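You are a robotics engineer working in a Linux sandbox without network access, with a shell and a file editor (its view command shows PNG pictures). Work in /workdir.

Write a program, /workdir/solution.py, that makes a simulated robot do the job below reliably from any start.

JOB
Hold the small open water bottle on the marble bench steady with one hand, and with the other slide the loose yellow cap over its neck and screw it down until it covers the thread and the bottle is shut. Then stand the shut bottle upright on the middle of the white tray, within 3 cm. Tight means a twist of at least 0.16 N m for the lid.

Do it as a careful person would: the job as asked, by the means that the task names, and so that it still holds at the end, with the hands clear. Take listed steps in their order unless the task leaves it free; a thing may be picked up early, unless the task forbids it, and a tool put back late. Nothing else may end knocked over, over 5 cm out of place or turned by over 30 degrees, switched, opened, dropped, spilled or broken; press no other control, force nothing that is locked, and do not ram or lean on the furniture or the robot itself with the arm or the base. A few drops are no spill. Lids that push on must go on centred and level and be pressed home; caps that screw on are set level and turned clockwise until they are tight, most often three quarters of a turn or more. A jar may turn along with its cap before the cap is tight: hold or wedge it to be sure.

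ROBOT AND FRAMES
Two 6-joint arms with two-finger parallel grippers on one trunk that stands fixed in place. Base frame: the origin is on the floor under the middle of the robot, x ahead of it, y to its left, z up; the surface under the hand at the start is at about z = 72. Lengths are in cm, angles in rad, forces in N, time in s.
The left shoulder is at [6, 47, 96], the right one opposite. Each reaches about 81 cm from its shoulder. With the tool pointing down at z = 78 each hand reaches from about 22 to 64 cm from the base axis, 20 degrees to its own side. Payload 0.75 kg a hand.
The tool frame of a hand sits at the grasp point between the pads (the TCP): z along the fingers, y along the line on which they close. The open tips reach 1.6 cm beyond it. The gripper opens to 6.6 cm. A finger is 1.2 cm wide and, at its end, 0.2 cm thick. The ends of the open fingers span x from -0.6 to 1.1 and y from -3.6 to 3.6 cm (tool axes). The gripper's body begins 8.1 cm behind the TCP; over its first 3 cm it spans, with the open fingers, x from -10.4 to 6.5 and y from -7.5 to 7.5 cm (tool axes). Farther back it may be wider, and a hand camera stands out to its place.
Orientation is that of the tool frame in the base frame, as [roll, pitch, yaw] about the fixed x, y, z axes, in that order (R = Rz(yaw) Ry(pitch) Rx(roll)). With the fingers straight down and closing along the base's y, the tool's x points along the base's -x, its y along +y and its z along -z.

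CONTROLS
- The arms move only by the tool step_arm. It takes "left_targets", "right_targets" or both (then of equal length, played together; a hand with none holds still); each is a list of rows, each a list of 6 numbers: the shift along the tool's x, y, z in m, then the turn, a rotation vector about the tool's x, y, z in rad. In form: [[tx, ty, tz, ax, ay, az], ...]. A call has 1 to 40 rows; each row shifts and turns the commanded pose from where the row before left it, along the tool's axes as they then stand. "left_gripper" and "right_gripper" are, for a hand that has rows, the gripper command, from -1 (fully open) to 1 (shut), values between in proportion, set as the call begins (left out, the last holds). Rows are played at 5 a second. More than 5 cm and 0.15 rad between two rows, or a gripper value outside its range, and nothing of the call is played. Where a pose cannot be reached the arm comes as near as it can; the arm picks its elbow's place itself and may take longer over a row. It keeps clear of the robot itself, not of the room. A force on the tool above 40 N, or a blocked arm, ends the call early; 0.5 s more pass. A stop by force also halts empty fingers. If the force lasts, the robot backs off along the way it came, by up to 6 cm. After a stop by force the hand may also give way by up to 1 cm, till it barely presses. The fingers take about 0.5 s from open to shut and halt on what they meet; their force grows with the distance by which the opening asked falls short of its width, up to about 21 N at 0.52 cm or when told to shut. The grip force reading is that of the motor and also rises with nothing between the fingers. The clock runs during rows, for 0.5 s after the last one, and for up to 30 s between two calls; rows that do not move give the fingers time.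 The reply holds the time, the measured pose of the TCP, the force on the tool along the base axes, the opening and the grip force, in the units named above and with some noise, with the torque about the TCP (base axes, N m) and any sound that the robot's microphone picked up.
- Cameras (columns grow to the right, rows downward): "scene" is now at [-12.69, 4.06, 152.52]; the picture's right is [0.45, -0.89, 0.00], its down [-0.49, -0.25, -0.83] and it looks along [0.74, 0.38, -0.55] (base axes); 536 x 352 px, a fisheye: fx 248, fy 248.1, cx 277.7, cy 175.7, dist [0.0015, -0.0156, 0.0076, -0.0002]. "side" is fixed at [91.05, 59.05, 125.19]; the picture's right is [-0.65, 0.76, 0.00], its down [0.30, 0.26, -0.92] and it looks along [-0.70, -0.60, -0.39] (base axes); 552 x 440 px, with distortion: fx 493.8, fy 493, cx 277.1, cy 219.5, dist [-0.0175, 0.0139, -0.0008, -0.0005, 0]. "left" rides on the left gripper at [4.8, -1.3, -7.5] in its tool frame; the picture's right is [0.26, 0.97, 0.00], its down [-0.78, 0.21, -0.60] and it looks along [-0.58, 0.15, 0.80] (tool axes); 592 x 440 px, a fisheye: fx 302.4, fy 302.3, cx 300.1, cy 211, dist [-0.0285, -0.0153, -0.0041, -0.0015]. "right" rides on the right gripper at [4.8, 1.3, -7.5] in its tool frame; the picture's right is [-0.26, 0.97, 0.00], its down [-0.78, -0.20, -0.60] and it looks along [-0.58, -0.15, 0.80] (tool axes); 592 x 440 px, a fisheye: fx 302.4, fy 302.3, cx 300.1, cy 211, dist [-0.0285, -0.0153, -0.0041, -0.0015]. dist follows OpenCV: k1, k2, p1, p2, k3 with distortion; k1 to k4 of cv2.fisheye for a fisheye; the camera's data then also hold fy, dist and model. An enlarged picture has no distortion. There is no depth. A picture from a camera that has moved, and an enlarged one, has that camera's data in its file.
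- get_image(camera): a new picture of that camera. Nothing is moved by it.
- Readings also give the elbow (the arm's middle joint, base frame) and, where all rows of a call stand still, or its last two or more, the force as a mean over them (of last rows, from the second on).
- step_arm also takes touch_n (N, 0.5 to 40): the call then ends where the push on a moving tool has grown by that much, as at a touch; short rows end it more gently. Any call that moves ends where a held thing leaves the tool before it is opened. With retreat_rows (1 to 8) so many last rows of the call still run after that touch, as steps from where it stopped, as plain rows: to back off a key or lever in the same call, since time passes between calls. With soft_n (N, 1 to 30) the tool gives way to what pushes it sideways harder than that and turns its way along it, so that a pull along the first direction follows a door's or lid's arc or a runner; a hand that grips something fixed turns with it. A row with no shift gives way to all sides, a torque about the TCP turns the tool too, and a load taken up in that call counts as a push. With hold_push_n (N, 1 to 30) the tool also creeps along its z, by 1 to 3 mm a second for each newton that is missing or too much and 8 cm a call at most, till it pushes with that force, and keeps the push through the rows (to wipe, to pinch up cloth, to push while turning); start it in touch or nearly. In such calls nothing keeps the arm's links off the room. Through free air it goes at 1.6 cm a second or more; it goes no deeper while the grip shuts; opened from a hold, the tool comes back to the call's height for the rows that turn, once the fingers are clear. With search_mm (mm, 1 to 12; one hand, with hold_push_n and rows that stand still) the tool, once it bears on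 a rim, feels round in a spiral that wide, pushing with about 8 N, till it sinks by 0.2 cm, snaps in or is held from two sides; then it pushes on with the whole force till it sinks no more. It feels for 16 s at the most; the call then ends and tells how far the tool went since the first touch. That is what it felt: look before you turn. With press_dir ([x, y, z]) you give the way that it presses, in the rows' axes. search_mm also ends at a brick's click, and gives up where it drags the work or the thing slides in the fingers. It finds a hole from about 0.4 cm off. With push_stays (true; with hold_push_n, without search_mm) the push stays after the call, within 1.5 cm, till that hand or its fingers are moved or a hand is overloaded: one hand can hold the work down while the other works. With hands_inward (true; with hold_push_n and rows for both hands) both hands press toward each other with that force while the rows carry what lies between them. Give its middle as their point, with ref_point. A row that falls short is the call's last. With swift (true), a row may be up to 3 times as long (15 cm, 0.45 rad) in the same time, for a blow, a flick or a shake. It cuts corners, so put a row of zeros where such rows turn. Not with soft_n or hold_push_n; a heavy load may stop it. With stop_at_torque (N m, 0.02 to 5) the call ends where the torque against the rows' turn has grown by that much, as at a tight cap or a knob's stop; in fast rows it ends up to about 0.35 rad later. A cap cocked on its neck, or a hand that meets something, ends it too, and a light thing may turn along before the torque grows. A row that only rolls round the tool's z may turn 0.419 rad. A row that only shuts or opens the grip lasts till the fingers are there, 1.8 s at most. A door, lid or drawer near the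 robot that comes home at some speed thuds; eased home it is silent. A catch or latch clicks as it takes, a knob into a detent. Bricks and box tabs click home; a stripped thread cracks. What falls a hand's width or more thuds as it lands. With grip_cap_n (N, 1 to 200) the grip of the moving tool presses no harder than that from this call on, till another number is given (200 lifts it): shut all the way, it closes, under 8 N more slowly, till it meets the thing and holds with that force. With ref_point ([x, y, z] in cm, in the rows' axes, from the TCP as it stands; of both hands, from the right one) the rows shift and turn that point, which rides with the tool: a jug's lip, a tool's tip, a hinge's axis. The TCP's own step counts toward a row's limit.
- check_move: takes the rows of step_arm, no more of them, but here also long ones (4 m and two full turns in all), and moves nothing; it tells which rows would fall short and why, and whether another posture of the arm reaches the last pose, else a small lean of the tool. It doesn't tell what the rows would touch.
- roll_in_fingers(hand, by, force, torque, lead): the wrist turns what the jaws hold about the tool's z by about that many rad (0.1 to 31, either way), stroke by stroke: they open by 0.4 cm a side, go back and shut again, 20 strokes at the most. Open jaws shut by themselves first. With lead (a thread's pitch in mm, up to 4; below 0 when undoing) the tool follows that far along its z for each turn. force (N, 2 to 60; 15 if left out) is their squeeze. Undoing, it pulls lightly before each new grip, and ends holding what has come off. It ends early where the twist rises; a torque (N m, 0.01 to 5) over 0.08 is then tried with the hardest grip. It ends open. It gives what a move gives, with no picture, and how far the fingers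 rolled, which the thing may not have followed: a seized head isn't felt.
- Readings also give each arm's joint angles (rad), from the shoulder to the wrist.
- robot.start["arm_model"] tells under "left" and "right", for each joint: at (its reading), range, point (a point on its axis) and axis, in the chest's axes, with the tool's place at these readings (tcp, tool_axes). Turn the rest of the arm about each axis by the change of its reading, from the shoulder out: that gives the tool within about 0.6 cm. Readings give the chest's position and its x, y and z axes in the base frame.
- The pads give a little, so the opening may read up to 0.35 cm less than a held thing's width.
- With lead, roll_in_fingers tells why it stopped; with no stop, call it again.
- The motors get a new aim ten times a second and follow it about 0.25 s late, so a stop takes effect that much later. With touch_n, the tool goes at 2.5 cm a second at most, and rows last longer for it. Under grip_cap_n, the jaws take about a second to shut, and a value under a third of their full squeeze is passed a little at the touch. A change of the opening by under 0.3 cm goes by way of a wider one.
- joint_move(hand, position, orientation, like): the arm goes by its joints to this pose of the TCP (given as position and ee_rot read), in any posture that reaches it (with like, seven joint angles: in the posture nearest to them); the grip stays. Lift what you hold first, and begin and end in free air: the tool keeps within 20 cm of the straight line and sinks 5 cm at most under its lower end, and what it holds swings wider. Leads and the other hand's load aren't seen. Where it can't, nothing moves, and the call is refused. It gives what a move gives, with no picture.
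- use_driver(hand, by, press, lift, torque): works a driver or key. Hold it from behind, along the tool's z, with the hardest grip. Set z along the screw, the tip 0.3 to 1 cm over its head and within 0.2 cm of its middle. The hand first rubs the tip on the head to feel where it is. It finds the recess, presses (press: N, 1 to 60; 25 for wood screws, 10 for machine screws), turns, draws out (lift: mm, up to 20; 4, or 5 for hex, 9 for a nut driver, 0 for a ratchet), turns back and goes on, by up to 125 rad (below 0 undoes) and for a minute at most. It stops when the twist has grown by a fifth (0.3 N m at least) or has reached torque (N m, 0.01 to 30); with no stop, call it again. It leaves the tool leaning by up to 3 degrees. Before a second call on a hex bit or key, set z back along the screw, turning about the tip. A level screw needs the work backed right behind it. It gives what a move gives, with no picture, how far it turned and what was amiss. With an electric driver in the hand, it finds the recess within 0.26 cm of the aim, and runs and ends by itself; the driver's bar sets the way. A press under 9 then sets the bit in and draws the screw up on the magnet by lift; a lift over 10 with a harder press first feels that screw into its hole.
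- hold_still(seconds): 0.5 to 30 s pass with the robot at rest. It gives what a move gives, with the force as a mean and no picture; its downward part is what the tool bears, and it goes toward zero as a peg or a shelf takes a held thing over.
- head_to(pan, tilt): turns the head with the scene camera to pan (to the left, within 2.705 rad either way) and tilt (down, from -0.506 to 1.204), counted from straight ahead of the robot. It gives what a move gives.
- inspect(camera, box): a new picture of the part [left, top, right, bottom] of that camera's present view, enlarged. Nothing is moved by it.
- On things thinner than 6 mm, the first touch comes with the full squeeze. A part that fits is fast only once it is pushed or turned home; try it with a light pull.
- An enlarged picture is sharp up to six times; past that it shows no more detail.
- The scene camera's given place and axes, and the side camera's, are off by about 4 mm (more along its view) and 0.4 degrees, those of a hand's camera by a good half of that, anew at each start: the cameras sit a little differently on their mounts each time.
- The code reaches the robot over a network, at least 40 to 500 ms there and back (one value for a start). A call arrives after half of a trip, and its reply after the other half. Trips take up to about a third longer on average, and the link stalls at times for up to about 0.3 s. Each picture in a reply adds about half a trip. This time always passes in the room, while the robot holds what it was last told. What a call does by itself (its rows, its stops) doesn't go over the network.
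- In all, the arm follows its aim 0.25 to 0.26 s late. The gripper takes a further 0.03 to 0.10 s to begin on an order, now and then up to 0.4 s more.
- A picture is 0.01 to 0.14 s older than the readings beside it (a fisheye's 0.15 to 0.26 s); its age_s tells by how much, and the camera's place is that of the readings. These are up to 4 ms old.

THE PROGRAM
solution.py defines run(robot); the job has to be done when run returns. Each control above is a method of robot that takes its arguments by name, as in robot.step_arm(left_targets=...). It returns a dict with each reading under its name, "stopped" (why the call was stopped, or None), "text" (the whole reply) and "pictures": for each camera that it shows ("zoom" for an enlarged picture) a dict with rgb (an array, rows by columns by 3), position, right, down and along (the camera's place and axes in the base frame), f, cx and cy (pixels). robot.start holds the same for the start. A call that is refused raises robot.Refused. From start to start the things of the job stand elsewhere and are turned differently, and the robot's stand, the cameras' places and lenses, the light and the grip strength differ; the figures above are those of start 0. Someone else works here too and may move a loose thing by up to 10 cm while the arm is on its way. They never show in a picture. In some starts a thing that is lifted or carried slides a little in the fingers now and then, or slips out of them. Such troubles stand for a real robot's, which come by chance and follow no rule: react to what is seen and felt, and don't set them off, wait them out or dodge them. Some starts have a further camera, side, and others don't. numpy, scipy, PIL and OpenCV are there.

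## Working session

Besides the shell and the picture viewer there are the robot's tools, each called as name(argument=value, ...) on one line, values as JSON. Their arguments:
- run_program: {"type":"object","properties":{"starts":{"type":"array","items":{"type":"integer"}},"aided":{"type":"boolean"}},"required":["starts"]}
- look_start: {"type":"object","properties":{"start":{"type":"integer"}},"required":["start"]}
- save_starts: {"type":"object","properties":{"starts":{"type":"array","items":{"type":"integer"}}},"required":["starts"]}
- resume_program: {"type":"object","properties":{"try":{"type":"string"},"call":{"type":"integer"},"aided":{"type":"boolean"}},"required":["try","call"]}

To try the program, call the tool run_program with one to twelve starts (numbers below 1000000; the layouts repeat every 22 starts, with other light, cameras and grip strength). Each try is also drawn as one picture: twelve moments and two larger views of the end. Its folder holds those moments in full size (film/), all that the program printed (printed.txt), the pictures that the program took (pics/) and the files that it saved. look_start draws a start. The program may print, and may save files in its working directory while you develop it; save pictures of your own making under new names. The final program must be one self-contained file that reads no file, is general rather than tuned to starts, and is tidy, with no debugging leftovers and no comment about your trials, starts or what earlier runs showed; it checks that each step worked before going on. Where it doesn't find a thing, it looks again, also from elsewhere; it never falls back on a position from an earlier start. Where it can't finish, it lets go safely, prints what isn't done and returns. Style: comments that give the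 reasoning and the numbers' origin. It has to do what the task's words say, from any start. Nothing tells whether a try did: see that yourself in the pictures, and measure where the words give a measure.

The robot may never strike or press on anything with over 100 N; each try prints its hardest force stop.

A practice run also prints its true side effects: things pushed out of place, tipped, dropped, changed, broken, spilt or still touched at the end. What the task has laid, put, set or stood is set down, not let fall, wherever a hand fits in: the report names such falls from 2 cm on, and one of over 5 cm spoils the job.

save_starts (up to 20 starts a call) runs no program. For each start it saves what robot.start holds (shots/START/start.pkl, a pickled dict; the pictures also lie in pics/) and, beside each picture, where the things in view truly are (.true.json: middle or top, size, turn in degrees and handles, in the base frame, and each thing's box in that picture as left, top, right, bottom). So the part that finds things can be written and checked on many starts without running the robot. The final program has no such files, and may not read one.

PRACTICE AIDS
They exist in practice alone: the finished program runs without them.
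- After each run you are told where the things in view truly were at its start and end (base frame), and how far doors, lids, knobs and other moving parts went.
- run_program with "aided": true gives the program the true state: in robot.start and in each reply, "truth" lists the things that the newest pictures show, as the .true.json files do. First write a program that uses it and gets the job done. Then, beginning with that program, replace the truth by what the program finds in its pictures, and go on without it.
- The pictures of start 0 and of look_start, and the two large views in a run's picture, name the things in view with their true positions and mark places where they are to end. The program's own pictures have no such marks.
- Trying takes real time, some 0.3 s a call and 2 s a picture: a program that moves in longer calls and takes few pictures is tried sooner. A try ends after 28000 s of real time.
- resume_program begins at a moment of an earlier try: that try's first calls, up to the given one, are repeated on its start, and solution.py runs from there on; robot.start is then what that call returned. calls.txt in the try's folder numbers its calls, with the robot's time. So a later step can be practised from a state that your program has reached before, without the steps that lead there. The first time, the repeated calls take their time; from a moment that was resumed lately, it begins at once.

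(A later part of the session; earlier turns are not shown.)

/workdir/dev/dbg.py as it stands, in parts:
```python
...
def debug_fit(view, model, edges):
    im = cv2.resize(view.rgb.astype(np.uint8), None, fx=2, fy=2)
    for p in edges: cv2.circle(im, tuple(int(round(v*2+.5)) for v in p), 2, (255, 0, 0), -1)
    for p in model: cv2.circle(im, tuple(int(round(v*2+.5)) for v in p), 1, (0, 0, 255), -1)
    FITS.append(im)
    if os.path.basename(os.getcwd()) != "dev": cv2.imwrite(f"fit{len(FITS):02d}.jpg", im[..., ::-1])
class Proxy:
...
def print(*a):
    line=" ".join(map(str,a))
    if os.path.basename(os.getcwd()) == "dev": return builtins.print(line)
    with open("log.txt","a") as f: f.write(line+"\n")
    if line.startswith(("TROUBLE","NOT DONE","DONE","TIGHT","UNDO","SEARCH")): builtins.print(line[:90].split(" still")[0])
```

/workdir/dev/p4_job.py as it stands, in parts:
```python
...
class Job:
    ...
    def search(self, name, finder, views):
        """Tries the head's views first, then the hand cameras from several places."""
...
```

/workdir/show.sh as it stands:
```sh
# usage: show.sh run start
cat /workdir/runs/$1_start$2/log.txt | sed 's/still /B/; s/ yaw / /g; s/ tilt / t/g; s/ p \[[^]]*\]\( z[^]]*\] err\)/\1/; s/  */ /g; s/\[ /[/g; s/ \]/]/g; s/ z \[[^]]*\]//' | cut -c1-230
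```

```bash
cd /workdir; for s in 41 44 48; do echo "== $s"; sh show.sh 031 $s | grep -v "look " | grep -B5 -A2 "TROUBLE" | cut -c1-215; done
```

```text
== 41
 cap [37.69 -25. 72.65]
[97.9] at cap right err [0.01 0.01 -0.08] F [-7. -6.1 4.2] T [-0.22 0.21 0.07] w 6.6 0.0 B[41.5, -9.5, 82.6] -61.0 t0; lid [39.0, -25.0, 72.6] -90.0 t0;
[99.8] cap right err [0.05 0.18 -0.12] F [-6.6 -4.5 5.6] T [-0.17 0.14 0.01] w 3.04 33.1 B[41.5, -9.5, 82.6] -61.0 t0; lid [39.0, -24.8, 72.7] -90.0 t0;
 wound [0.82 0.59 0.99 -0.02 1.55 -2.72]
 sight cap [40.35 -9.45 95.09] [0.17 -0.05] 0.85 ring [40.12 -9.64 91.85] 0.87 off [0.23 0.19 3.23] in tool [-0.03 0.06 2.03] [np.float64(0.45), np.float64(0.83), np.float64(0.85)] B[41.5, -9.6, 82.6] -61.0 t0; lid 
TROUBLE: the cap has slid in the fingers B[41.5, -9.6, 82.6] -61.0 t0; lid [41.7, -9.4, 95.5] 124.0 t3;
 swing left asked [0.37 -0.64 2. -0.01 1.75 0.33] got [0.38 -0.62 0. 2. -0.02 1.75 0.34] place [21.72 41.18 109.95] [22.02 40.98 109.72]
survey ring [40.51 -9.47 91.85] cap [37.84 -24.89 72.65] tray (array([34. , 23. , 73.9]), np.float64(1.0471975511965976)) B[41.5, -9.6, 82.6] -61.0 t0; lid [39.2, -25.0, 72.6] -89.0 t0;
--
 cap [37.85 -24.96 72.65]
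[182.7] at cap right err [0.06 0.01 -0.1] F [-3.6 -2.1 5.9] T [-0.14 0.27 -0.07] w 6.6 0.0 B[41.6, -9.6, 82.7] -61.0 t0; lid [39.2, -25.0, 72.6] -89.0 t0;
[184.6] cap right err [0.04 0.06 -0.12] F [-5.1 -2.1 4.7] T [-0.11 0.07 0.04] w 3.04 33.4 B[41.6, -9.6, 82.7] -61.0 t0; lid [39.2, -24.9, 72.7] -89.0 t0;
 wound [0.82 0.59 0.98 -0.02 1.57 -2.71]
 sight cap [40.26 -9.51 95.41] [-0.06 0.47] 0.81 ring [40.22 -9.77 91.85] 0.93 off [0.05 0.26 3.57] in tool [-0.15 0.09 1.87] [np.float64(0.73), np.float64(0.81), np.float64(0.73)] B[41.6, -9.7, 82.7] -61.0 t0; lid 
TROUBLE: the cap has slid in the fingers B[41.6, -9.7, 82.7] -61.0 t0; lid [41.6, -9.4, 95.8] 123.0 t5;
 swing left asked [0.37 -0.64 2. -0.02 1.75 0.33] got [0.37 -0.62 0. 2. -0.02 1.75 0.32] place [21.7 41.2 109.91] [22.04 41.08 109.59]
survey ring [40.57 -9.53 91.85] cap [37.9 -24.71 72.65] tray (array([34. , 23. , 73.9]), np.float64(1.0471975511965976)) B[41.6, -9.6, 82.6] -61.0 t0; lid [39.2, -24.8, 72.6] -89.0 t0;
== 44
 cap [38.75 -19.68 72.65]
[116.6] at cap right err [-0.04 -0. 0.06] F [-8.9 -6.5 4.1] T [0.3 -0.3 -0.04] w 6.58 0.0 B[35.5, -6.5, 82.7] 86.0 t1; lid [39.0, -20.0, 72.6] -90.0 t0;
[119.4] cap right err [-0.01 0.01 0.06] F [-6.7 -3.8 5.1] T [0.05 -0.17 0.04] w 3.05 22.3 B[35.5, -6.5, 82.7] 86.0 t0; lid [39.0, -20.0, 72.6] -90.0 t0;
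 wound [0.93 0.53 1.1 0.01 1.52 -2.76]
 sight cap [35.22 -6.22 95.67] [0.35 0.36] 0.88 ring [35.16 -6.28 91.89] 0.92 off [0.06 0.06 3.78] in tool [0.1 -0.05 1.87] [np.float64(0.86), np.float64(0.86), np.float64(0.88)] B[35.5, -6.5, 82.7] 86.0 t0; lid [35
TROUBLE: the cap has slid in the fingers B[35.5, -6.5, 82.7] 86.0 t0; lid [35.5, -6.5, 95.8] 106.0 t1;
 >> stopped in row 8 (right hand): the held thing left the tool; the commanded pose is now the measured one ["right joints allow a turn about the tool's z of: [2.618, -3.316]", 'heard: thud', 'stopped in row 8 (righ
 from [0.68 0.25 1.52 0.02 1.38 0.38] cmds [0.67 0.28 1.58 0.02 1.31 0.37] [0.67 0.3 1.62 0.02 1.26 0.36] [0.67 0.59 1.78 0.02 0.8 0.35] now [0.68 0.39 1.72 0.02 1.07 0.36]
== 48
 ring by hand [40.06 -3.03 91.83] 0.8166666666666667
[25.1] neck right err [0.08 -0.01 0.17] F [0.8 -0.6 -2.5] T [0.32 -0.16 0.03] w 2.55 26.3 B[39.9, -3.2, 82.7] 169.0 t0; lid [39.0, -20.0, 72.6] -90.0 t0;
 ring by hand [40.16 -3.01 91.83] 0.5666666666666667
[27.4] carry sunk -0.04 right err [-0.18 0.08 -0.97] F [-1.6 0.3 -14.1] T [0.25 -0.33 0.04] w 2.55 25.8 B[39.6, -3.3, 83.1] 170.0 t1; lid [39.0, -20.0, 72.6] -90.0 t0;
[29.5] carry sunk 0.03 right err [0.08 -0.07 0.01] F [12.1 16.8 -5.7] T [-0.25 0.23 -0.01] w 2.55 26.1 B[40.0, -3.3, 84.1] 169.0 t0; lid [39.0, -20.0, 72.6] -90.0 t0;
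TROUBLE: the bottle has slipped from the fingers B[38.7, -4.5, 82.7] 168.0 t0; lid [39.0, -20.0, 72.6] -90.0 t0;
survey ring [39.02 -4.26 91.85] cap [39.14 -19.8 72.65] tray (array([43. , 24. , 73.9]), np.float64(0.6806784082777885)) B[38.7, -4.5, 82.6] 168.0 t0; lid [39.0, -20.0, 72.6] -90.0 t0;
spot [36. -6. 91.85] -1.6528016530291616
--
 ring by hand [38.89 -4.21 91.84] 0.7666666666666667
 ring by hand [38.92 -4.24 91.83] 0.8333333333333334
[57.1] neck right err [0.1 0. 0.04] F [2.1 3.6 -3.1] T [0.33 -0.19 -0.04] w 2.52 26.1 B[38.7, -4.5, 82.7] 168.0 t0; lid [39.0, -20.0, 72.6] -90.0 t0;
 ring by hand [39.05 -4.21 91.83] 0.5666666666666667
[59.4] carry sunk -0.01 right err [-0.11 -0.13 -0.79] F [0. 0.2 -13.9] T [0.39 -0.18 -0.02] w 2.52 26.4 B[38.5, -4.8, 83.3] 168.0 t1; lid [39.0, -20.0, 72.6] -90.0 t0;
TROUBLE: the bottle has slipped from the fingers B[39.2, -4.9, 82.7] 166.0 t0; lid [39.0, -20.0, 72.6] -90.0 t0;
survey ring [39.49 -4.76 91.85] cap [39.12 -19.77 72.65] tray (array([43. , 24. , 73.9]), np.float64(0.6806784082777885)) B[39.2, -4.9, 82.6] 166.0 t0; lid [39.0, -20.0, 72.6] -90.0 t0;
spot [36. -6. 91.85] -1.6213355041022304
--
 cap [39.23 -19.82 72.65]
[154.7] at cap right err [0.03 0.03 0.09] F [-10.3 -8.1 6.4] T [-0.18 0.15 0.02] w 6.55 0.2 B[36.2, -6.5, 82.6] 164.0 t0; lid [39.0, -20.0, 72.6] -90.0 t0;
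[156.6] cap right err [0.17 0.12 0.07] F [-11. -8.5 5.3] T [0.2 -0.27 0.03] w 3.04 26.1 B[36.2, -6.5, 82.6] 164.0 t0; lid [39.1, -19.9, 72.7] -90.0 t0;
 wound [0.95 0.54 1.06 -0.05 1.51 -2.69]
 sight cap [36.53 -6.42 95.55] [0.32 -0.03] 0.9 ring [36.3 -6.4 91.87] 0.92 off [0.23 -0.02 3.67] in tool [-0.01 0.08 1.97] [np.float64(0.89), np.float64(0.89), np.float64(0.9)] B[36.2, -6.5, 82.6] 164.0 t0; lid [36
TROUBLE: the cap has slid in the fingers B[36.2, -6.5, 82.6] 164.0 t0; lid [36.4, -6.5, 95.8] 108.0 t1;
 swing left asked [0.21 -0.6 1.97 0.04 1.78 0.26] got [0.21 -0.58 0. 1.98 0.04 1.77 0.25] place [22.66 42.73 109.93] [22.97 42.61 109.66]
survey ring [36.46 -6.34 91.85] cap [39.1 -19.62 72.65] tray (array([43. , 24. , 73.9]), np.float64(0.6806784082777885)) B[36.2, -6.5, 82.6] 164.0 t0; lid [39.0, -19.9, 75.1] -93.0 t0;
```

```bash
cd /workdir; sh show.sh 031 37 | grep -v "look " | grep -E "sight|seat|turned|UNDO|TROUB|regrip|wound" | sed 's/ right p \[[^]]*\]//' | cut -c1-200; echo; sh show.sh 031 39 | grep -v "look " | grep -B7 -A2 "TROUBLE" | cut -c1-215
```

```text
 wound [0.91 0.56 1.04 0.03 1.57 -2.72]
 sight cap [36. -6.3 96.02] [-0.34 -0.6] 0.7 ring [35.96 -6.66 91.89] 0.93 off [0.04 0.36 4.13] in tool [-0.19 -0.01 1.19] [np.float64(0.7), np.float64(0.7), np.float64(0.29)] B[36.4, -6.5, 82.7] -31.
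 sight cap [35.84 -6.65 94.78] [0.34 -0.16] 0.78 ring [35.98 -6.63 91.89] 0.97 off [-0.14 -0.02 2.89] in tool [-0.24 0. 1.33] [np.float64(0.75), np.float64(0.78), np.float64(0.31)] B[36.4, -6.5, 82.7]
 sight cap [36.08 -6.67 94.44] [0.25 0.15] 0.73 ring [35.97 -6.59 91.89] 0.85 off [0.11 -0.08 2.54] in tool [-0.18 0.01 1.17] [np.float64(0.73), np.float64(0.73), np.float64(0.5)] B[36.4, -6.5, 82.7] 
 sight cap [35.98 -6.55 94.14] [0.34 -0.11] 0.8 ring [35.99 -6.61 91.87] 0.8 off [-0.01 0.07 2.27] in tool [-0.21 0. 1.29] [np.float64(0.77), np.float64(0.8), np.float64(0.47)] B[36.4, -6.5, 82.7] -32
[109.2] seat right err [-0.01 0.13 0.4] F [12.5 16.7 6.1] T [-0.35 0.16 -0.02] w 2.98 33.1 B[36.4, -6.5, 82.7] -31.0 t0; lid [36.3, -6.4, 93.9] 107.0 t1;
CHECKPOINT seated 88
[112.0] turned 1.19 L -0.01 F [1.8 3.8 -2.] T [-0.05 -0.1 0.05] w 2.98 33.0 B[36.4, -6.5, 82.7] -32.0 t0; lid [36.3, -6.5, 93.7] 39.0 t1;
[114.8] turned 2.39 L 0.01 F [10.5 12.4 1.9] T [-0.1 0.21 0.05] w 2.98 33.3 B[36.4, -6.5, 82.7] -32.0 t0; lid [36.4, -6.5, 93.5] -30.0 t1;
[117.7] turned 3.59 L -0.05 F [5.7 6.2 1.6] T [-0.22 0.11 0.04] w 2.98 33.2 B[36.4, -6.5, 82.7] -32.0 t0; lid [36.4, -6.5, 93.5] -99.0 t1;
[119.1] turned 3.84 L -0.04 F [12.8 14.1 3.7] T [-0.25 0.37 0.02] w 2.98 33.3 B[36.4, -6.5, 82.7] -32.0 t0; lid [36.4, -6.5, 93.4] -113.0 t1;
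[120.6] turned 4.09 L -0.01 F [4.6 6.5 -1.3] T [-0.01 -0.15 0.04] w 2.98 33.2 B[36.4, -6.5, 82.7] -32.0 t0; lid [36.4, -6.5, 93.4] -127.0 t1;
[122.0] turned 4.34 L -0.06 F [4.3 5.5 0.6] T [-0.23 0.35 0.04] w 2.98 33.0 B[36.4, -6.5, 82.7] -32.0 t0; lid [36.4, -6.5, 93.5] -142.0 t1;
[123.5] turned 4.59 L -0.08 F [11.4 13.3 2.8] T [-0.2 0.33 0.03] w 2.98 32.7 B[36.4, -6.5, 82.7] -32.0 t0; lid [36.4, -6.5, 93.4] -156.0 t1;
[124.9] turned 4.84 L -0.06 F [10.5 12.6 2.2] T [-0.23 0.37 0.05] w 2.98 33.2 B[36.4, -6.5, 82.7] -32.0 t0; lid [36.4, -6.6, 93.5] -170.0 t1;
[126.3] turned 5.09 L -0.04 F [3.9 5.6 -0.1] T [-0.03 -0.09 0.06] w 2.98 32.9 B[36.4, -6.5, 82.7] -32.0 t0; lid [36.4, -6.6, 93.5] 176.0 t1;
[127.8] turned 5.34 L -0.02 F [7. 10.8 1.8] T [-0.36 0.16 0.03] w 2.98 32.9 B[36.4, -6.5, 82.7] -32.0 t0; lid [36.3, -6.6, 93.5] 161.0 t1;
[129.2] turned 5.59 L -0.03 F [8.8 10.1 2.3] T [-0.26 0.08 0.04] w 2.98 32.8 B[36.4, -6.5, 82.7] -32.0 t0; lid [36.3, -6.6, 93.5] 147.0 t1;
[130.5] turned 5.72 L -0.03 F [-2.3 -2.8 -3.5] T [0.1 -0.24 0.] w 2.98 33.2 B[36.4, -6.5, 82.7] -32.0 t0; lid [36.4, -6.6, 93.5] 139.0 t1;
UNDO -5.802203407386351
TROUBLE: the rows must be a list of 1 to 40 entries B[36.4, -6.5, 82.7] -32.0 t0; lid [36.4, -6.6, 93.5] 139.0 t1;
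 wound [0.91 0.55 1.05 0.01 1.58 2.67]
[188.8] regrip right err [0.04 -0. -0.28] F [2.8 3.8 -0.6] T [-0.29 0.25 0.] w 3.04 33.1 B[36.4, -6.6, 82.7] -32.0 t0; lid [36.4, -6.6, 93.4] 140.0 t0;
UNDO -5.451890585414143
 sight cap [35.86 -6.71 96.41] [0.08 -0.22] 0.87 ring [35.88 -6.82 91.9] 0.9 off [-0.02 0.11 4.5] in tool [-0.03 -0.01 0.99] [np.float64(0.87), np.float64(0.44), np.float64(0.31)] B[36.4, -6.6, 82.7] 
 sight cap [35.81 -6.84 95.2] [0.08 -0.12] 0.84 ring [35.89 -6.79 91.9] 0.9 off [-0.08 -0.04 3.29] in tool [-0.01 0.02 1.] [np.float64(0.84), np.float64(0.45), np.float64(0.31)] B[36.4, -6.6, 82.7] -3
 sight cap [35.91 -6.9 94.08] [0.08 -0.56] 0.79 ring [35.87 -6.77 91.89] 0.82 off [0.04 -0.13 2.18] in tool [0.01 0.01 1.] [np.float64(0.79), np.float64(0.5), np.float64(0.34)] B[36.4, -6.6, 82.7] -32
 sight cap [35.85 -6.97 94.13] [0.21 0.08] 0.81 ring [35.88 -6.76 91.89] 0.85 off [-0.03 -0.21 2.23] in tool [0.01 0. 0.99] [np.float64(0.81), np.float64(0.42), np.float64(0.39)] B[36.4, -6.6, 82.7] -
 sight cap [35.97 -6.74 94.42] [0.05 -0.05] 0.79 ring [35.88 -6.8 91.88] 0.83 off [0.09 0.05 2.54] in tool [-0. 0.01 1.] [np.float64(0.79), np.float64(0.4), np.float64(0.48)] B[36.4, -6.6, 82.7] -32.0
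 sight cap [35.9 -6.69 94.29] [0.1 -0.4] 0.84 ring [35.89 -6.77 91.87] 0.82 off [0. 0.07 2.41] in tool [0.01 -0.02 0.99] [np.float64(0.84), np.float64(0.39), np.float64(0.3)] B[36.4, -6.6, 82.7] -32.0
[212.5] seat right err [0.1 0.22 0.52] F [10.1 11.4 16.4] T [-0.43 0.27 0.01] w 3.04 32.3 B[36.5, -6.6, 82.7] -32.0 t0; lid [36.4, -6.4, 93.9] 92.0 t2;
[214.1] seat right err [-0.01 0.02 -0.11] F [5.8 9.1 13.] T [-0.14 0. 0.02] w 3.04 33.0 B[36.4, -6.6, 82.7] -32.0 t0; lid [36.3, -6.7, 93.3] 92.0 t0;
[215.4] seat more right err [0.02 0.03 -0.12] F [-2.7 -4.5 9.6] T [0.39 -0.26 -0.08] w 3.04 33.1 B[36.4, -6.6, 82.7] -32.0 t0; lid [36.4, -6.6, 93.3] 92.0 t0;
CHECKPOINT seated 167
[218.2] turned 1.20 L 0.0 F [10.6 14. 19.5] T [-0.32 0.18 0.09] w 3.04 32.8 B[36.4, -6.6, 82.7] -32.0 t1; lid [36.3, -6.7, 93.2] 23.0 t1;
[221.1] turned 2.39 L 0.02 F [-1.8 -1.3 10.5] T [0.2 -0.35 0.13] w 3.04 32.4 B[36.3, -6.7, 82.7] -32.0 t1; lid [36.2, -6.8, 93.2] -45.0 t1;
[223.9] turned 3.60 L -0.09 F [12.3 12.1 19.9] T [-0.25 0.37 0.09] w 3.04 33.5 B[36.3, -6.7, 82.7] -32.0 t1; lid [36.2, -6.8, 93.1] -114.0 t1;
[225.3] turned 3.84 L 0.08 F [-2.9 -4.1 10.5] T [0.18 -0.34 0.09] w 3.04 32.6 B[36.3, -6.7, 82.7] -32.0 t1; lid [36.2, -6.8, 93.1] -129.0 t1;
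[226.8] turned 4.09 L 0.08 F [-3.3 -6. 9.5] T [0.17 -0.33 0.08] w 3.04 32.7 B[36.3, -6.7, 82.7] -32.0 t1; lid [36.2, -6.7, 93.1] -143.0 t1;
[228.2] turned 4.34 L -0.13 F [9.5 11.7 18.6] T [-0.38 0.44 0.15] w 3.04 32.5 B[36.3, -6.7, 82.7] -32.0 t1; lid [36.2, -6.7, 93.0] -157.0 t1;
[229.7] turned 4.58 L -0.18 F [1.9 -0.3 14.2] T [-0.04 0.21 0.33] w 3.04 33.1 B[36.3, -6.7, 82.7] -32.0 t1; lid [36.3, -6.7, 93.0] -170.0 t1;
[230.9] turned 4.63 L -0.25 F [2.2 1. 14.6] T [-0.07 0.21 0.34] w 3.04 32.8 B[36.3, -6.7, 82.7] -32.0 t1; lid [36.2, -6.7, 93.0] -174.0 t1;
[232.3] turned 4.70 L -0.3 F [-5.1 -10.3 9.5] T [0.42 -0.07 0.32] w 3.04 32.9 B[36.3, -6.7, 82.7] -32.0 t1; lid [36.2, -6.7, 93.0] -177.0 t1;

 check [52.31 -14.73 91.85] B[51.8, -14.9, 82.6] -43.0 t0; lid [44.0, -25.0, 72.6] -90.0 t0;
 ring by hand [52.02 -14.58 91.84] 0.8333333333333334
 ring by hand [52.06 -14.54 91.83] 0.8666666666666667
[30.0] neck right err [0.03 0.05 0.12] F [0.6 0.7 -3.1] T [0.18 -0.36 0.05] w 2.5 25.8 B[51.8, -14.9, 82.7] -43.0 t0; lid [44.0, -25.0, 72.6] -90.0 t0;
 ring by hand [52.14 -14.46 91.83] 0.6
[33.3] carry sunk -0.03 right err [-0.08 -0.16 -0.99] F [1.6 -0.2 -13.7] T [0.26 -0.31 0.01] w 2.5 26.5 B[51.6, -15.2, 83.1] -43.0 t1; lid [44.0, -25.0, 72.6] -90.0 t0;
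[36.5] carry sunk -0.03 right err [-0.09 0.13 -0.02] F [0.3 1.7 -13.3] T [-0.04 -0.07 -0.02] w 2.5 26.1 B[51.7, -14.7, 84.0] -43.0 t0; lid [44.0, -25.0, 72.6] -90.0 t0;
TROUBLE: the bottle has slipped from the fingers B[50.3, -14.2, 82.7] -38.0 t0; lid [44.0, -25.0, 72.6] -90.0 t0;
survey ring [50.81 -13.99 91.85] cap [44.15 -24.68 72.65] tray (array([47. , 13. , 73.9]), np.float64(1.1519173063162575)) B[50.3, -14.2, 82.6] -38.0 t0; lid [44.0, -25.0, 72.6] -90.0 t0;
spot [40. -9.5 91.85] -1.5501698258441294
```

```bash
cd /workdir; grep -E "align|\] seat|turned|look right" runs/031_start37/log.txt | sed -n 12,34p | cut -c1-210; sh show.sh 031 44 | grep -v "look " | sed -n '/TROUBLE/,$p' | head -12 | cut -c1-200
```

```text
  look right True (139, 143) shift [-0.27  0.66 -0.09] twist [ 0.8  -2.66 -0.84]
[101.8] align right p [36.06 -6.53 96.12] z [-0. -0. -1.] F [14.9 18.5  2.8] T [-0.26  0.33  0.  ] w 2.98 33.4 still [36.4, -6.5, 82.7] yaw -31.0 tilt 0; lid [36.2, -6.5, 95.1] yaw 108.0 tilt 1;
[103.9] align right p [36.24 -6.58 95.61] z [-0.01 -0.   -1.  ] F [-4.4 -4.4  1.7] T [-0.05 -0.11  0.03] w 2.98 33.7 still [36.4, -6.5, 82.7] yaw -32.0 tilt 0; lid [36.4, -6.6, 94.6] yaw 107.0 tilt 1;
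[106.1] align right p [36.16 -6.45 95.43] z [ 0. -0. -1.] F [14.5 17.4  3.2] T [-0.23  0.28  0.03] w 2.98 33.4 still [36.4, -6.5, 82.7] yaw -32.0 tilt 0; lid [36.3, -6.5, 94.4] yaw 107.0 tilt 1;
[109.2] seat right p [36.16 -6.39 94.98] z [ 0.01  0.01 -1.  ] err [-0.01  0.13  0.4 ] F [12.5 16.7  6.1] T [-0.35  0.16 -0.02] w 2.98 33.1 still [36.4, -6.5, 82.7] yaw -31.0 tilt 0; lid [36.3, -6.4, 93.9] yaw 
[112.0] turned 1.19 L -0.01 right p [36.18 -6.49 94.76] z [ 0.    0.01 -1.  ] F [ 1.8  3.8 -2. ] T [-0.05 -0.1   0.05] w 2.98 33.0 still [36.4, -6.5, 82.7] yaw -32.0 tilt 0; lid [36.3, -6.5, 93.7] yaw 39.0 tilt
[114.8] turned 2.39 L 0.01 right p [36.23 -6.56 94.51] z [ 0.01  0.01 -1.  ] F [10.5 12.4  1.9] T [-0.1   0.21  0.05] w 2.98 33.3 still [36.4, -6.5, 82.7] yaw -32.0 tilt 0; lid [36.4, -6.5, 93.5] yaw -30.0 tilt
[117.7] turned 3.59 L -0.05 right p [36.14 -6.54 94.51] z [ 0.01  0.01 -1.  ] F [5.7 6.2 1.6] T [-0.22  0.11  0.04] w 2.98 33.2 still [36.4, -6.5, 82.7] yaw -32.0 tilt 0; lid [36.4, -6.5, 93.5] yaw -99.0 tilt 1
[119.1] turned 3.84 L -0.04 right p [36.18 -6.54 94.47] z [ 0.01  0.01 -1.  ] F [12.8 14.1  3.7] T [-0.25  0.37  0.02] w 2.98 33.3 still [36.4, -6.5, 82.7] yaw -32.0 tilt 0; lid [36.4, -6.5, 93.4] yaw -113.0 ti
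[120.6] turned 4.09 L -0.01 right p [36.15 -6.53 94.48] z [ 0.01  0.01 -1.  ] F [ 4.6  6.5 -1.3] T [-0.01 -0.15  0.04] w 2.98 33.2 still [36.4, -6.5, 82.7] yaw -32.0 tilt 0; lid [36.4, -6.5, 93.4] yaw -127.0 ti
[122.0] turned 4.34 L -0.06 right p [36.15 -6.54 94.51] z [ 0.01  0.01 -1.  ] F [4.3 5.5 0.6] T [-0.23  0.35  0.04] w 2.98 33.0 still [36.4, -6.5, 82.7] yaw -32.0 tilt 0; lid [36.4, -6.5, 93.5] yaw -142.0 tilt 
[123.5] turned 4.59 L -0.08 right p [36.16 -6.53 94.48] z [ 0.01  0.01 -1.  ] F [11.4 13.3  2.8] T [-0.2   0.33  0.03] w 2.98 32.7 still [36.4, -6.5, 82.7] yaw -32.0 tilt 0; lid [36.4, -6.5, 93.4] yaw -156.0 ti
[124.9] turned 4.84 L -0.06 right p [36.19 -6.54 94.56] z [ 0.01  0.01 -1.  ] F [10.5 12.6  2.2] T [-0.23  0.37  0.05] w 2.98 33.2 still [36.4, -6.5, 82.7] yaw -32.0 tilt 0; lid [36.4, -6.6, 93.5] yaw -170.0 ti
[126.3] turned 5.09 L -0.04 right p [36.18 -6.54 94.56] z [ 0.01  0.01 -1.  ] F [ 3.9  5.6 -0.1] T [-0.03 -0.09  0.06] w 2.98 32.9 still [36.4, -6.5, 82.7] yaw -32.0 tilt 0; lid [36.4, -6.6, 93.5] yaw 176.0 til
[127.8] turned 5.34 L -0.02 right p [36.11 -6.59 94.56] z [ 0.    0.01 -1.  ] F [ 7.  10.8  1.8] T [-0.36  0.16  0.03] w 2.98 32.9 still [36.4, -6.5, 82.7] yaw -32.0 tilt 0; lid [36.3, -6.6, 93.5] yaw 161.0 til
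[129.2] turned 5.59 L -0.03 right p [36.15 -6.56 94.57] z [ 0.01  0.01 -1.  ] F [ 8.8 10.1  2.3] T [-0.26  0.08  0.04] w 2.98 32.8 still [36.4, -6.5, 82.7] yaw -32.0 tilt 0; lid [36.3, -6.6, 93.5] yaw 147.0 til
[130.5] turned 5.72 L -0.03 right p [36.23 -6.59 94.59] z [ 0.01  0.01 -1.  ] F [-2.3 -2.8 -3.5] T [ 0.1  -0.24  0.  ] w 2.98 33.2 still [36.4, -6.5, 82.7] yaw -32.0 tilt 0; lid [36.4, -6.6, 93.5] yaw 139.0 til
  look right True (235, 253) shift [-0.42  0.65 -0.05] twist [ 0.85 -2.85 -0.78]
[201.2] align right p [35.81 -6.81 96.2 ] z [-0. -0. -1.] F [14.8 18.4  4. ] T [-0.31  0.23 -0.01] w 3.04 33.1 still [36.4, -6.6, 82.7] yaw -32.0 tilt 0; lid [36.3, -6.7, 95.3] yaw 92.0 tilt 1;
[203.6] align right p [35.89 -6.9  95.08] z [ 0.    0.01 -1.  ] F [3.6 5.1 5. ] T [-0.29  0.26  0.05] w 3.04 32.5 still [36.4, -6.6, 82.7] yaw -32.0 tilt 0; lid [36.4, -6.8, 94.2] yaw 92.0 tilt 1;
[205.6] align right p [35.84 -6.96 95.12] z [-0.   -0.01 -1.  ] F [-12.2 -16.9  -5.5] T [ 0.35 -0.17  0.01] w 3.04 33.1 still [36.4, -6.6, 82.7] yaw -32.0 tilt 0; lid [36.3, -6.9, 94.2] yaw 91.0 tilt 1;
[207.5] align right p [35.96 -6.73 95.43] z [-0. -0. -1.] F [-10.5 -13.9  -3.6] T [ 0.16 -0.25 -0.05] w 3.04 32.8 still [36.4, -6.6, 82.7] yaw -32.0 tilt 0; lid [36.4, -6.6, 94.5] yaw 92.0 tilt 1;
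[209.5] align right p [35.9  -6.71 95.28] z [-0.  0. -1.] F [13.6 16.7  1.4] T [-0.25  0.09 -0.01] w 3.04 33.6 still [36.4, -6.6, 82.7] yaw -32.0 tilt 0; lid [36.3, -6.6, 94.4] yaw 92.0 tilt 1;
TROUBLE: the cap has slid in the fingers B[35.5, -6.5, 82.7] 86.0 t0; lid [35.5, -6.5, 95.8] 106.0 t1;
 >> stopped in row 8 (right hand): the held thing left the tool; the commanded pose is now the measured one ["right joints allow a turn about the tool's z of: [2.618, -3.316]", 'heard: thud', 'stopped
 from [0.68 0.25 1.52 0.02 1.38 0.38] cmds [0.67 0.28 1.58 0.02 1.31 0.37] [0.67 0.3 1.62 0.02 1.26 0.36] [0.67 0.59 1.78 0.02 0.8 0.35] now [0.68 0.39 1.72 0.02 1.07 0.36]
 swing left asked [0.29 -0.63 2. 0.04 1.8 0.31] got [0.3 -0.62 0. 2. 0.04 1.8 0.31] place [20.95 41.55 109.99] [21.27 41.38 109.73]
SEARCH cap right 30 -25 [38.42 -9.92 72.65]
survey ring [35.43 -6.16 91.85] cap [38.42 -9.92 72.65] tray (array([41.5, 24. , 73.9]), np.float64(1.6231562043547265)) B[35.5, -6.4, 82.6] 86.0 t0; lid [38.7, -10.2, 72.6] -50.0 t0;
spot [29.5 -0.5 91.85] -0.40364600089561264
 check [35.46 -6.13 91.85] B[35.5, -6.4, 82.6] 86.0 t0; lid [38.7, -10.2, 72.6] -50.0 t0;
 ring by hand [35.33 -5.91 91.85] 0.9
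 ring by hand [35.43 -5.88 91.84] 1.0
[195.0] neck right err [-0.06 0.17 0.02] F [-5.6 -7.3 0.6] T [-0.18 -0.01 0.03] w 2.59 21.7 B[35.5, -6.4, 82.7] 86.0 t0; lid [38.7, -10.2, 72.6] -50.0 t0;
 ring by hand [35.37 -5.87 91.83] 0.8333333333333334
```

```bash
cd /workdir; ls runs/031_start37 | head -20; python3 - <<'EOF'
import re,glob,collections
D=collections.defaultdict(list)
for d in sorted(glob.glob('runs/0[23][0-9]_*')):
    try: L=open(d+'/log.txt').read()
    except: continue
    m=re.search(r'survey ring.*still (\[[^\]]*\]).*lid (\[[^\]]*\])',L)
    if m: D[int(d.split('start')[1])%22].append((m[1],m[2]))
for k in sorted(D): print(k,collections.Counter(D[k]))
EOF
grep -l "not where it was" runs/*/log.txt
```

```text
calls.txt
ck_screwed.pkl
ck_seated.pkl
film
film.png
fit01.jpg
fit02.jpg
fit03.jpg
fit04.jpg
fit05.jpg
fit06.jpg
fit07.jpg
fit08.jpg
fit09.jpg
fit10.jpg
fit100.jpg
fit101.jpg
fit102.jpg
fit103.jpg
fit104.jpg
0 Counter({('[36.8, -11.2, 82.6]', '[39.0, -20.0, 72.6]'): 4})
1 Counter({('[52.4, -7.5, 82.6]', '[39.0, -20.0, 72.6]'): 6})
2 Counter({('[54.1, -11.1, 82.6]', '[39.0, -20.0, 72.6]'): 7})
3 Counter({('[33.4, -5.2, 82.6]', '[39.0, -20.0, 72.6]'): 10})
4 Counter({('[39.9, -3.2, 82.6]', '[39.0, -20.0, 72.6]'): 4})
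5 Counter({('[31.8, -5.5, 82.6]', '[39.0, -20.0, 72.6]'): 7})
6 Counter({('[41.7, -12.6, 82.6]', '[39.0, -25.0, 72.6]'): 3})
7 Counter({('[41.1, -9.4, 82.6]', '[39.0, -25.0, 72.6]'): 9})
8 Counter({('[34.8, -19.0, 82.6]', '[44.0, -20.0, 72.6]'): 3})
9 Counter({('[41.4, -7.4, 82.6]', '[39.0, -25.0, 72.6]'): 7})
10 Counter({('[47.7, -4.2, 82.6]', '[39.0, -20.0, 72.6]'): 3})
11 Counter({('[37.5, -8.0, 82.6]', '[44.0, -20.0, 72.6]'): 1, ('[37.6, -7.4, 82.6]', '[44.0, -20.0, 72.6]'): 1})
12 Counter({('[39.3, -10.0, 82.6]', '[39.0, -20.0, 72.6]'): 2})
13 Counter({('[56.5, -10.8, 82.6]', '[39.0, -25.0, 72.6]'): 2})
14 Counter({('[51.1, -7.0, 82.6]', '[28.7, -29.8, 72.6]'): 1, ('[29.4, -6.8, 82.6]', '[39.0, -15.0, 72.6]'): 1})
15 Counter({('[40.4, -8.8, 82.6]', '[39.0, -20.0, 72.6]'): 2})
16 Counter({('[35.2, -12.2, 82.6]', '[39.0, -20.0, 72.6]'): 2})
17 Counter({('[51.8, -14.9, 82.6]', '[44.0, -25.0, 72.6]'): 2})
18 Counter({('[26.4, -16.4, 82.6]', '[39.0, -20.0, 72.6]'): 2})
19 Counter({('[49.7, -10.1, 82.6]', '[39.0, -25.0, 72.6]'): 2})
20 Counter({('[32.1, -10.4, 82.6]', '[39.0, -15.0, 72.6]'): 4})
21 Counter({('[39.2, -9.1, 82.6]', '[39.0, -20.0, 72.6]'): 3})
runs/022_start2/log.txt
runs/022_start3/log.txt
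runs/022_start6/log.txt
runs/022_start7/log.txt
runs/022_start9/log.txt
```

```bash
cd /workdir; for a in "029 36" "027 14" "029 33"; do echo == $a; sh show.sh $a | grep -E "survey|spot|TROUBLE|released|neck right" | cut -c1-220; done; sed -i 's/if os.path.basename(os.getcwd()) != "dev": cv2.imwrite/if False: cv2.imwrite/' dev/dbg.py; rm -f runs/*/fit*.jpg; du -sh runs; df -h /workdir | tail -1
```

```text
== 029 36
survey ring [51.59 -7.86 91.85] cap [38.88 -15.8 72.65] tray (array([35. , 16. , 73.9]), np.float64(2.356194490192345)) B[51.1, -7.0, 82.6] 1.0 t0;
spot [29.5 -7. 91.85] -0.35957376025862686
[23.1] neck right err [-0.06 0.12 -0.16] F [17.1 14.9 0.2] T [-0.33 0.18 0.02] w 2.58 31.8 B[51.1, -7.0, 82.7] 1.0 t0; lid [39.0, -15.0, 72.6] -90.0 t0;
[64.1] released right err [0.13 0.22 0.07] F [-0.9 0.3 -1.4] T [0.14 -0.18 0.03] w 6.58 0.1 B[29.4, -6.8, 82.6] 20.0 t0; lid [39.0, -15.0, 72.6] -90.0 t0;
survey ring [29.63 -7.58 91.85] cap [38.91 -15.76 72.65] tray (array([35. , 16. , 73.9]), np.float64(2.356194490192345)) B[29.4, -6.8, 82.6] 20.0 t0; lid [39.0, -15.0, 72.6] -90.0 t0;
spot [29.5 -6.5 91.85] -0.47133460886610123
[84.8] neck right err [-0.12 0.2 0.08] F [1.8 3.3 -3.] T [0.24 -0.23 0.03] w 2.55 32.6 B[29.4, -6.7, 82.7] 20.0 t0; lid [39.0, -15.0, 72.6] -90.0 t0;
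[96.2] released right err [0.14 0.16 -0.01] F [-0.9 -0.3 -0.3] T [0.2 -0.21 0.02] w 6.55 0.0 B[29.5, -6.9, 82.6] 20.0 t0; lid [39.0, -15.0, 72.6] -90.0 t0;
survey ring [29.64 -7.64 91.85] cap [38.91 -15.76 72.65] tray (array([35. , 16. , 73.9]), np.float64(2.356194490192345)) B[29.5, -6.9, 82.6] 20.0 t0; lid [39.0, -15.0, 72.6] -90.0 t0;
spot [29.5 -6.5 91.85] -0.47133460886610123
[116.0] neck right err [-0.13 0.12 0.08] F [-6.2 -9.6 1.] T [-0.34 0.15 0.01] w 2.58 33.1 B[29.5, -6.8, 82.7] 20.0 t0; lid [39.0, -15.0, 72.6] -90.0 t0;
[130.5] released right err [0.08 0.13 -0.05] F [-1.1 -0.4 -1.7] T [0.17 -0.2 0.] w 6.58 0.1 B[29.4, -6.9, 82.6] 20.0 t0; lid [39.0, -15.0, 72.6] -90.0 t0;
survey ring [29.63 -7.62 91.85] cap [38.91 -15.77 72.65] tray (array([35. , 16. , 73.9]), np.float64(2.356194490192345)) B[29.4, -6.9, 82.6] 20.0 t0; lid [39.0, -15.0, 72.6] -90.0 t0;
spot [29.5 -6.5 91.85] -0.47133460886610123
[152.3] neck right err [0.01 -0.2 0.05] F [5.8 8.5 0.1] T [0.3 -0.25 0.03] w 2.6 33.1 B[29.5, -6.9, 82.7] 20.0 t1; lid [39.0, -15.0, 72.6] -90.0 t0;
[168.2] released right err [0.09 0.2 0.03] F [-0.6 0. -0.6] T [0.14 -0.19 0.01] w 6.6 0.0 B[29.3, -5.9, 82.6] 20.0 t0; lid [39.0, -15.0, 72.6] -90.0 t0;
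survey ring [29.54 -6.67 91.85] cap [38.91 -15.76 72.65] tray (array([35. , 16. , 73.9]), np.float64(2.356194490192345)) B[29.3, -5.9, 82.6] 20.0 t0; lid [39.0, -15.0, 72.6] -90.0 t0;
[293.0] released left err [0.02 -0.13 0.36] F [2.3 -0.3 3.9] T [-0.19 -0.04 -0.03] w 6.58 0.0 B[35.4, 16.6, 83.0] 44.0 t0; lid [35.4, 16.6, 93.4] -165.0 t0;
survey ring [35.44 15.9 92.25] cap [38.99 -15.76 72.65] tray (array([35. , 16. , 73.9]), np.float64(2.356194490192345)) B[35.4, 16.6, 83.0] 44.0 t0; lid [35.4, 16.6, 93.4] -165.0 t0;
== 027 14
survey ring [50.45 -7.22 91.85] cap [38.19 -15.15 72.65] tray (array([34. , 16. , 73.9]), np.float64(2.356194490192345)) B[51.1, -7.0, 82.6] 1.0 t0;
spot [28.5 -7. 91.85] 0.5
survey ring [50.47 -7.17 91.85] cap [27.96 -29.87 72.65] tray (array([34. , 16. , 73.9]), np.float64(2.356194490192345)) B[51.1, -7.0, 82.6] 1.0 t0; lid [28.7, -29.8, 72.6] -32.0 t0;
spot [40. -9.5 91.85] -1.543264938294591
[69.5] neck right err [0.25 0.02 0.16] F [3.3 2.8 -0.2] T [-0.27 0.39 0.01] w 2.59 21.0 B[51.2, -7.2, 82.8] 0.0 t0; lid [28.7, -29.8, 72.6] -32.0 t0;
[103.4] released right err [0.19 0.23 -0.2] F [-1.5 -0.2 0.8] T [0.04 0.04 -0.02] w 6.59 0.1 B[40.5, -9.6, 82.6] 7.0 t0; lid [28.7, -29.8, 72.6] -32.0 t0;
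survey ring [39.93 -9.74 91.85] cap [27.96 -29.87 72.65] tray (array([34. , 16. , 73.9]), np.float64(2.356194490192345)) B[40.5, -9.6, 82.6] 7.0 t0; lid [28.7, -29.8, 72.6] -32.0 t0;
[264.1] released left err [-0.18 -0.08 -0.33] F [-1.6 0.3 4.9] T [-0.35 -0.19 0.02] w 6.59 0.2 B[35.8, 16.5, 83.0] 1.0 t0; lid [35.8, 16.5, 93.4] -126.0 t0;
survey ring [34.76 16.12 92.25] cap [28.04 -29.96 72.65] tray (array([34. , 16. , 73.9]), np.float64(2.356194490192345)) B[35.8, 16.5, 83.0] 1.0 t0; lid [35.8, 16.5, 93.4] -126.0 t0;
== 029 33
survey ring [40.94 -9.74 91.85] cap [43.05 -19.5 72.65] tray (array([46. , 15.5, 73.9]), np.float64(0.0)) B[41.7, -10.2, 82.6] 141.0 t0;
spot [36.5 -7. 91.85] -1.6120833618344452
[25.2] neck right err [-0.03 -0.1 -0.15] F [12.8 11.3 -0.4] T [-0.19 0.23 0.02] w 2.53 28.8 B[41.7, -10.3, 82.7] 142.0 t0; lid [44.0, -20.0, 72.6] -90.0 t0;
[46.0] released right err [0.15 0.19 -0.02] F [0.1 1. 0.2] T [-0.01 0.06 -0.01] w 6.53 0.0 B[37.6, -7.4, 82.6] 148.0 t0; lid [44.0, -20.0, 72.6] -90.0 t0;
survey ring [36.88 -6.93 91.85] cap [43.06 -19.47 72.65] tray (array([46. , 15.5, 73.9]), np.float64(0.0)) B[37.6, -7.4, 82.6] 148.0 t0; lid [44.0, -20.0, 72.6] -90.0 t0;
[188.9] released left err [0.03 -0. -0.07] F [0.2 -0.8 2.6] T [0.24 0.24 -0.01] w 6.59 0.0 B[47.5, 15.5, 83.0] 170.0 t0; lid [47.5, 15.5, 93.4] 176.0 t0;
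survey ring [46.17 15.69 92.25] cap [43.18 -19.55 72.65] tray (array([46. , 15.5, 73.9]), np.float64(0.0)) B[47.5, 15.5, 83.0] 170.0 t0; lid [47.5, 15.5, 93.4] 176.0 t0;
3.3G	runs
/dev/vda        252G  4.8G   77G   6% /
```

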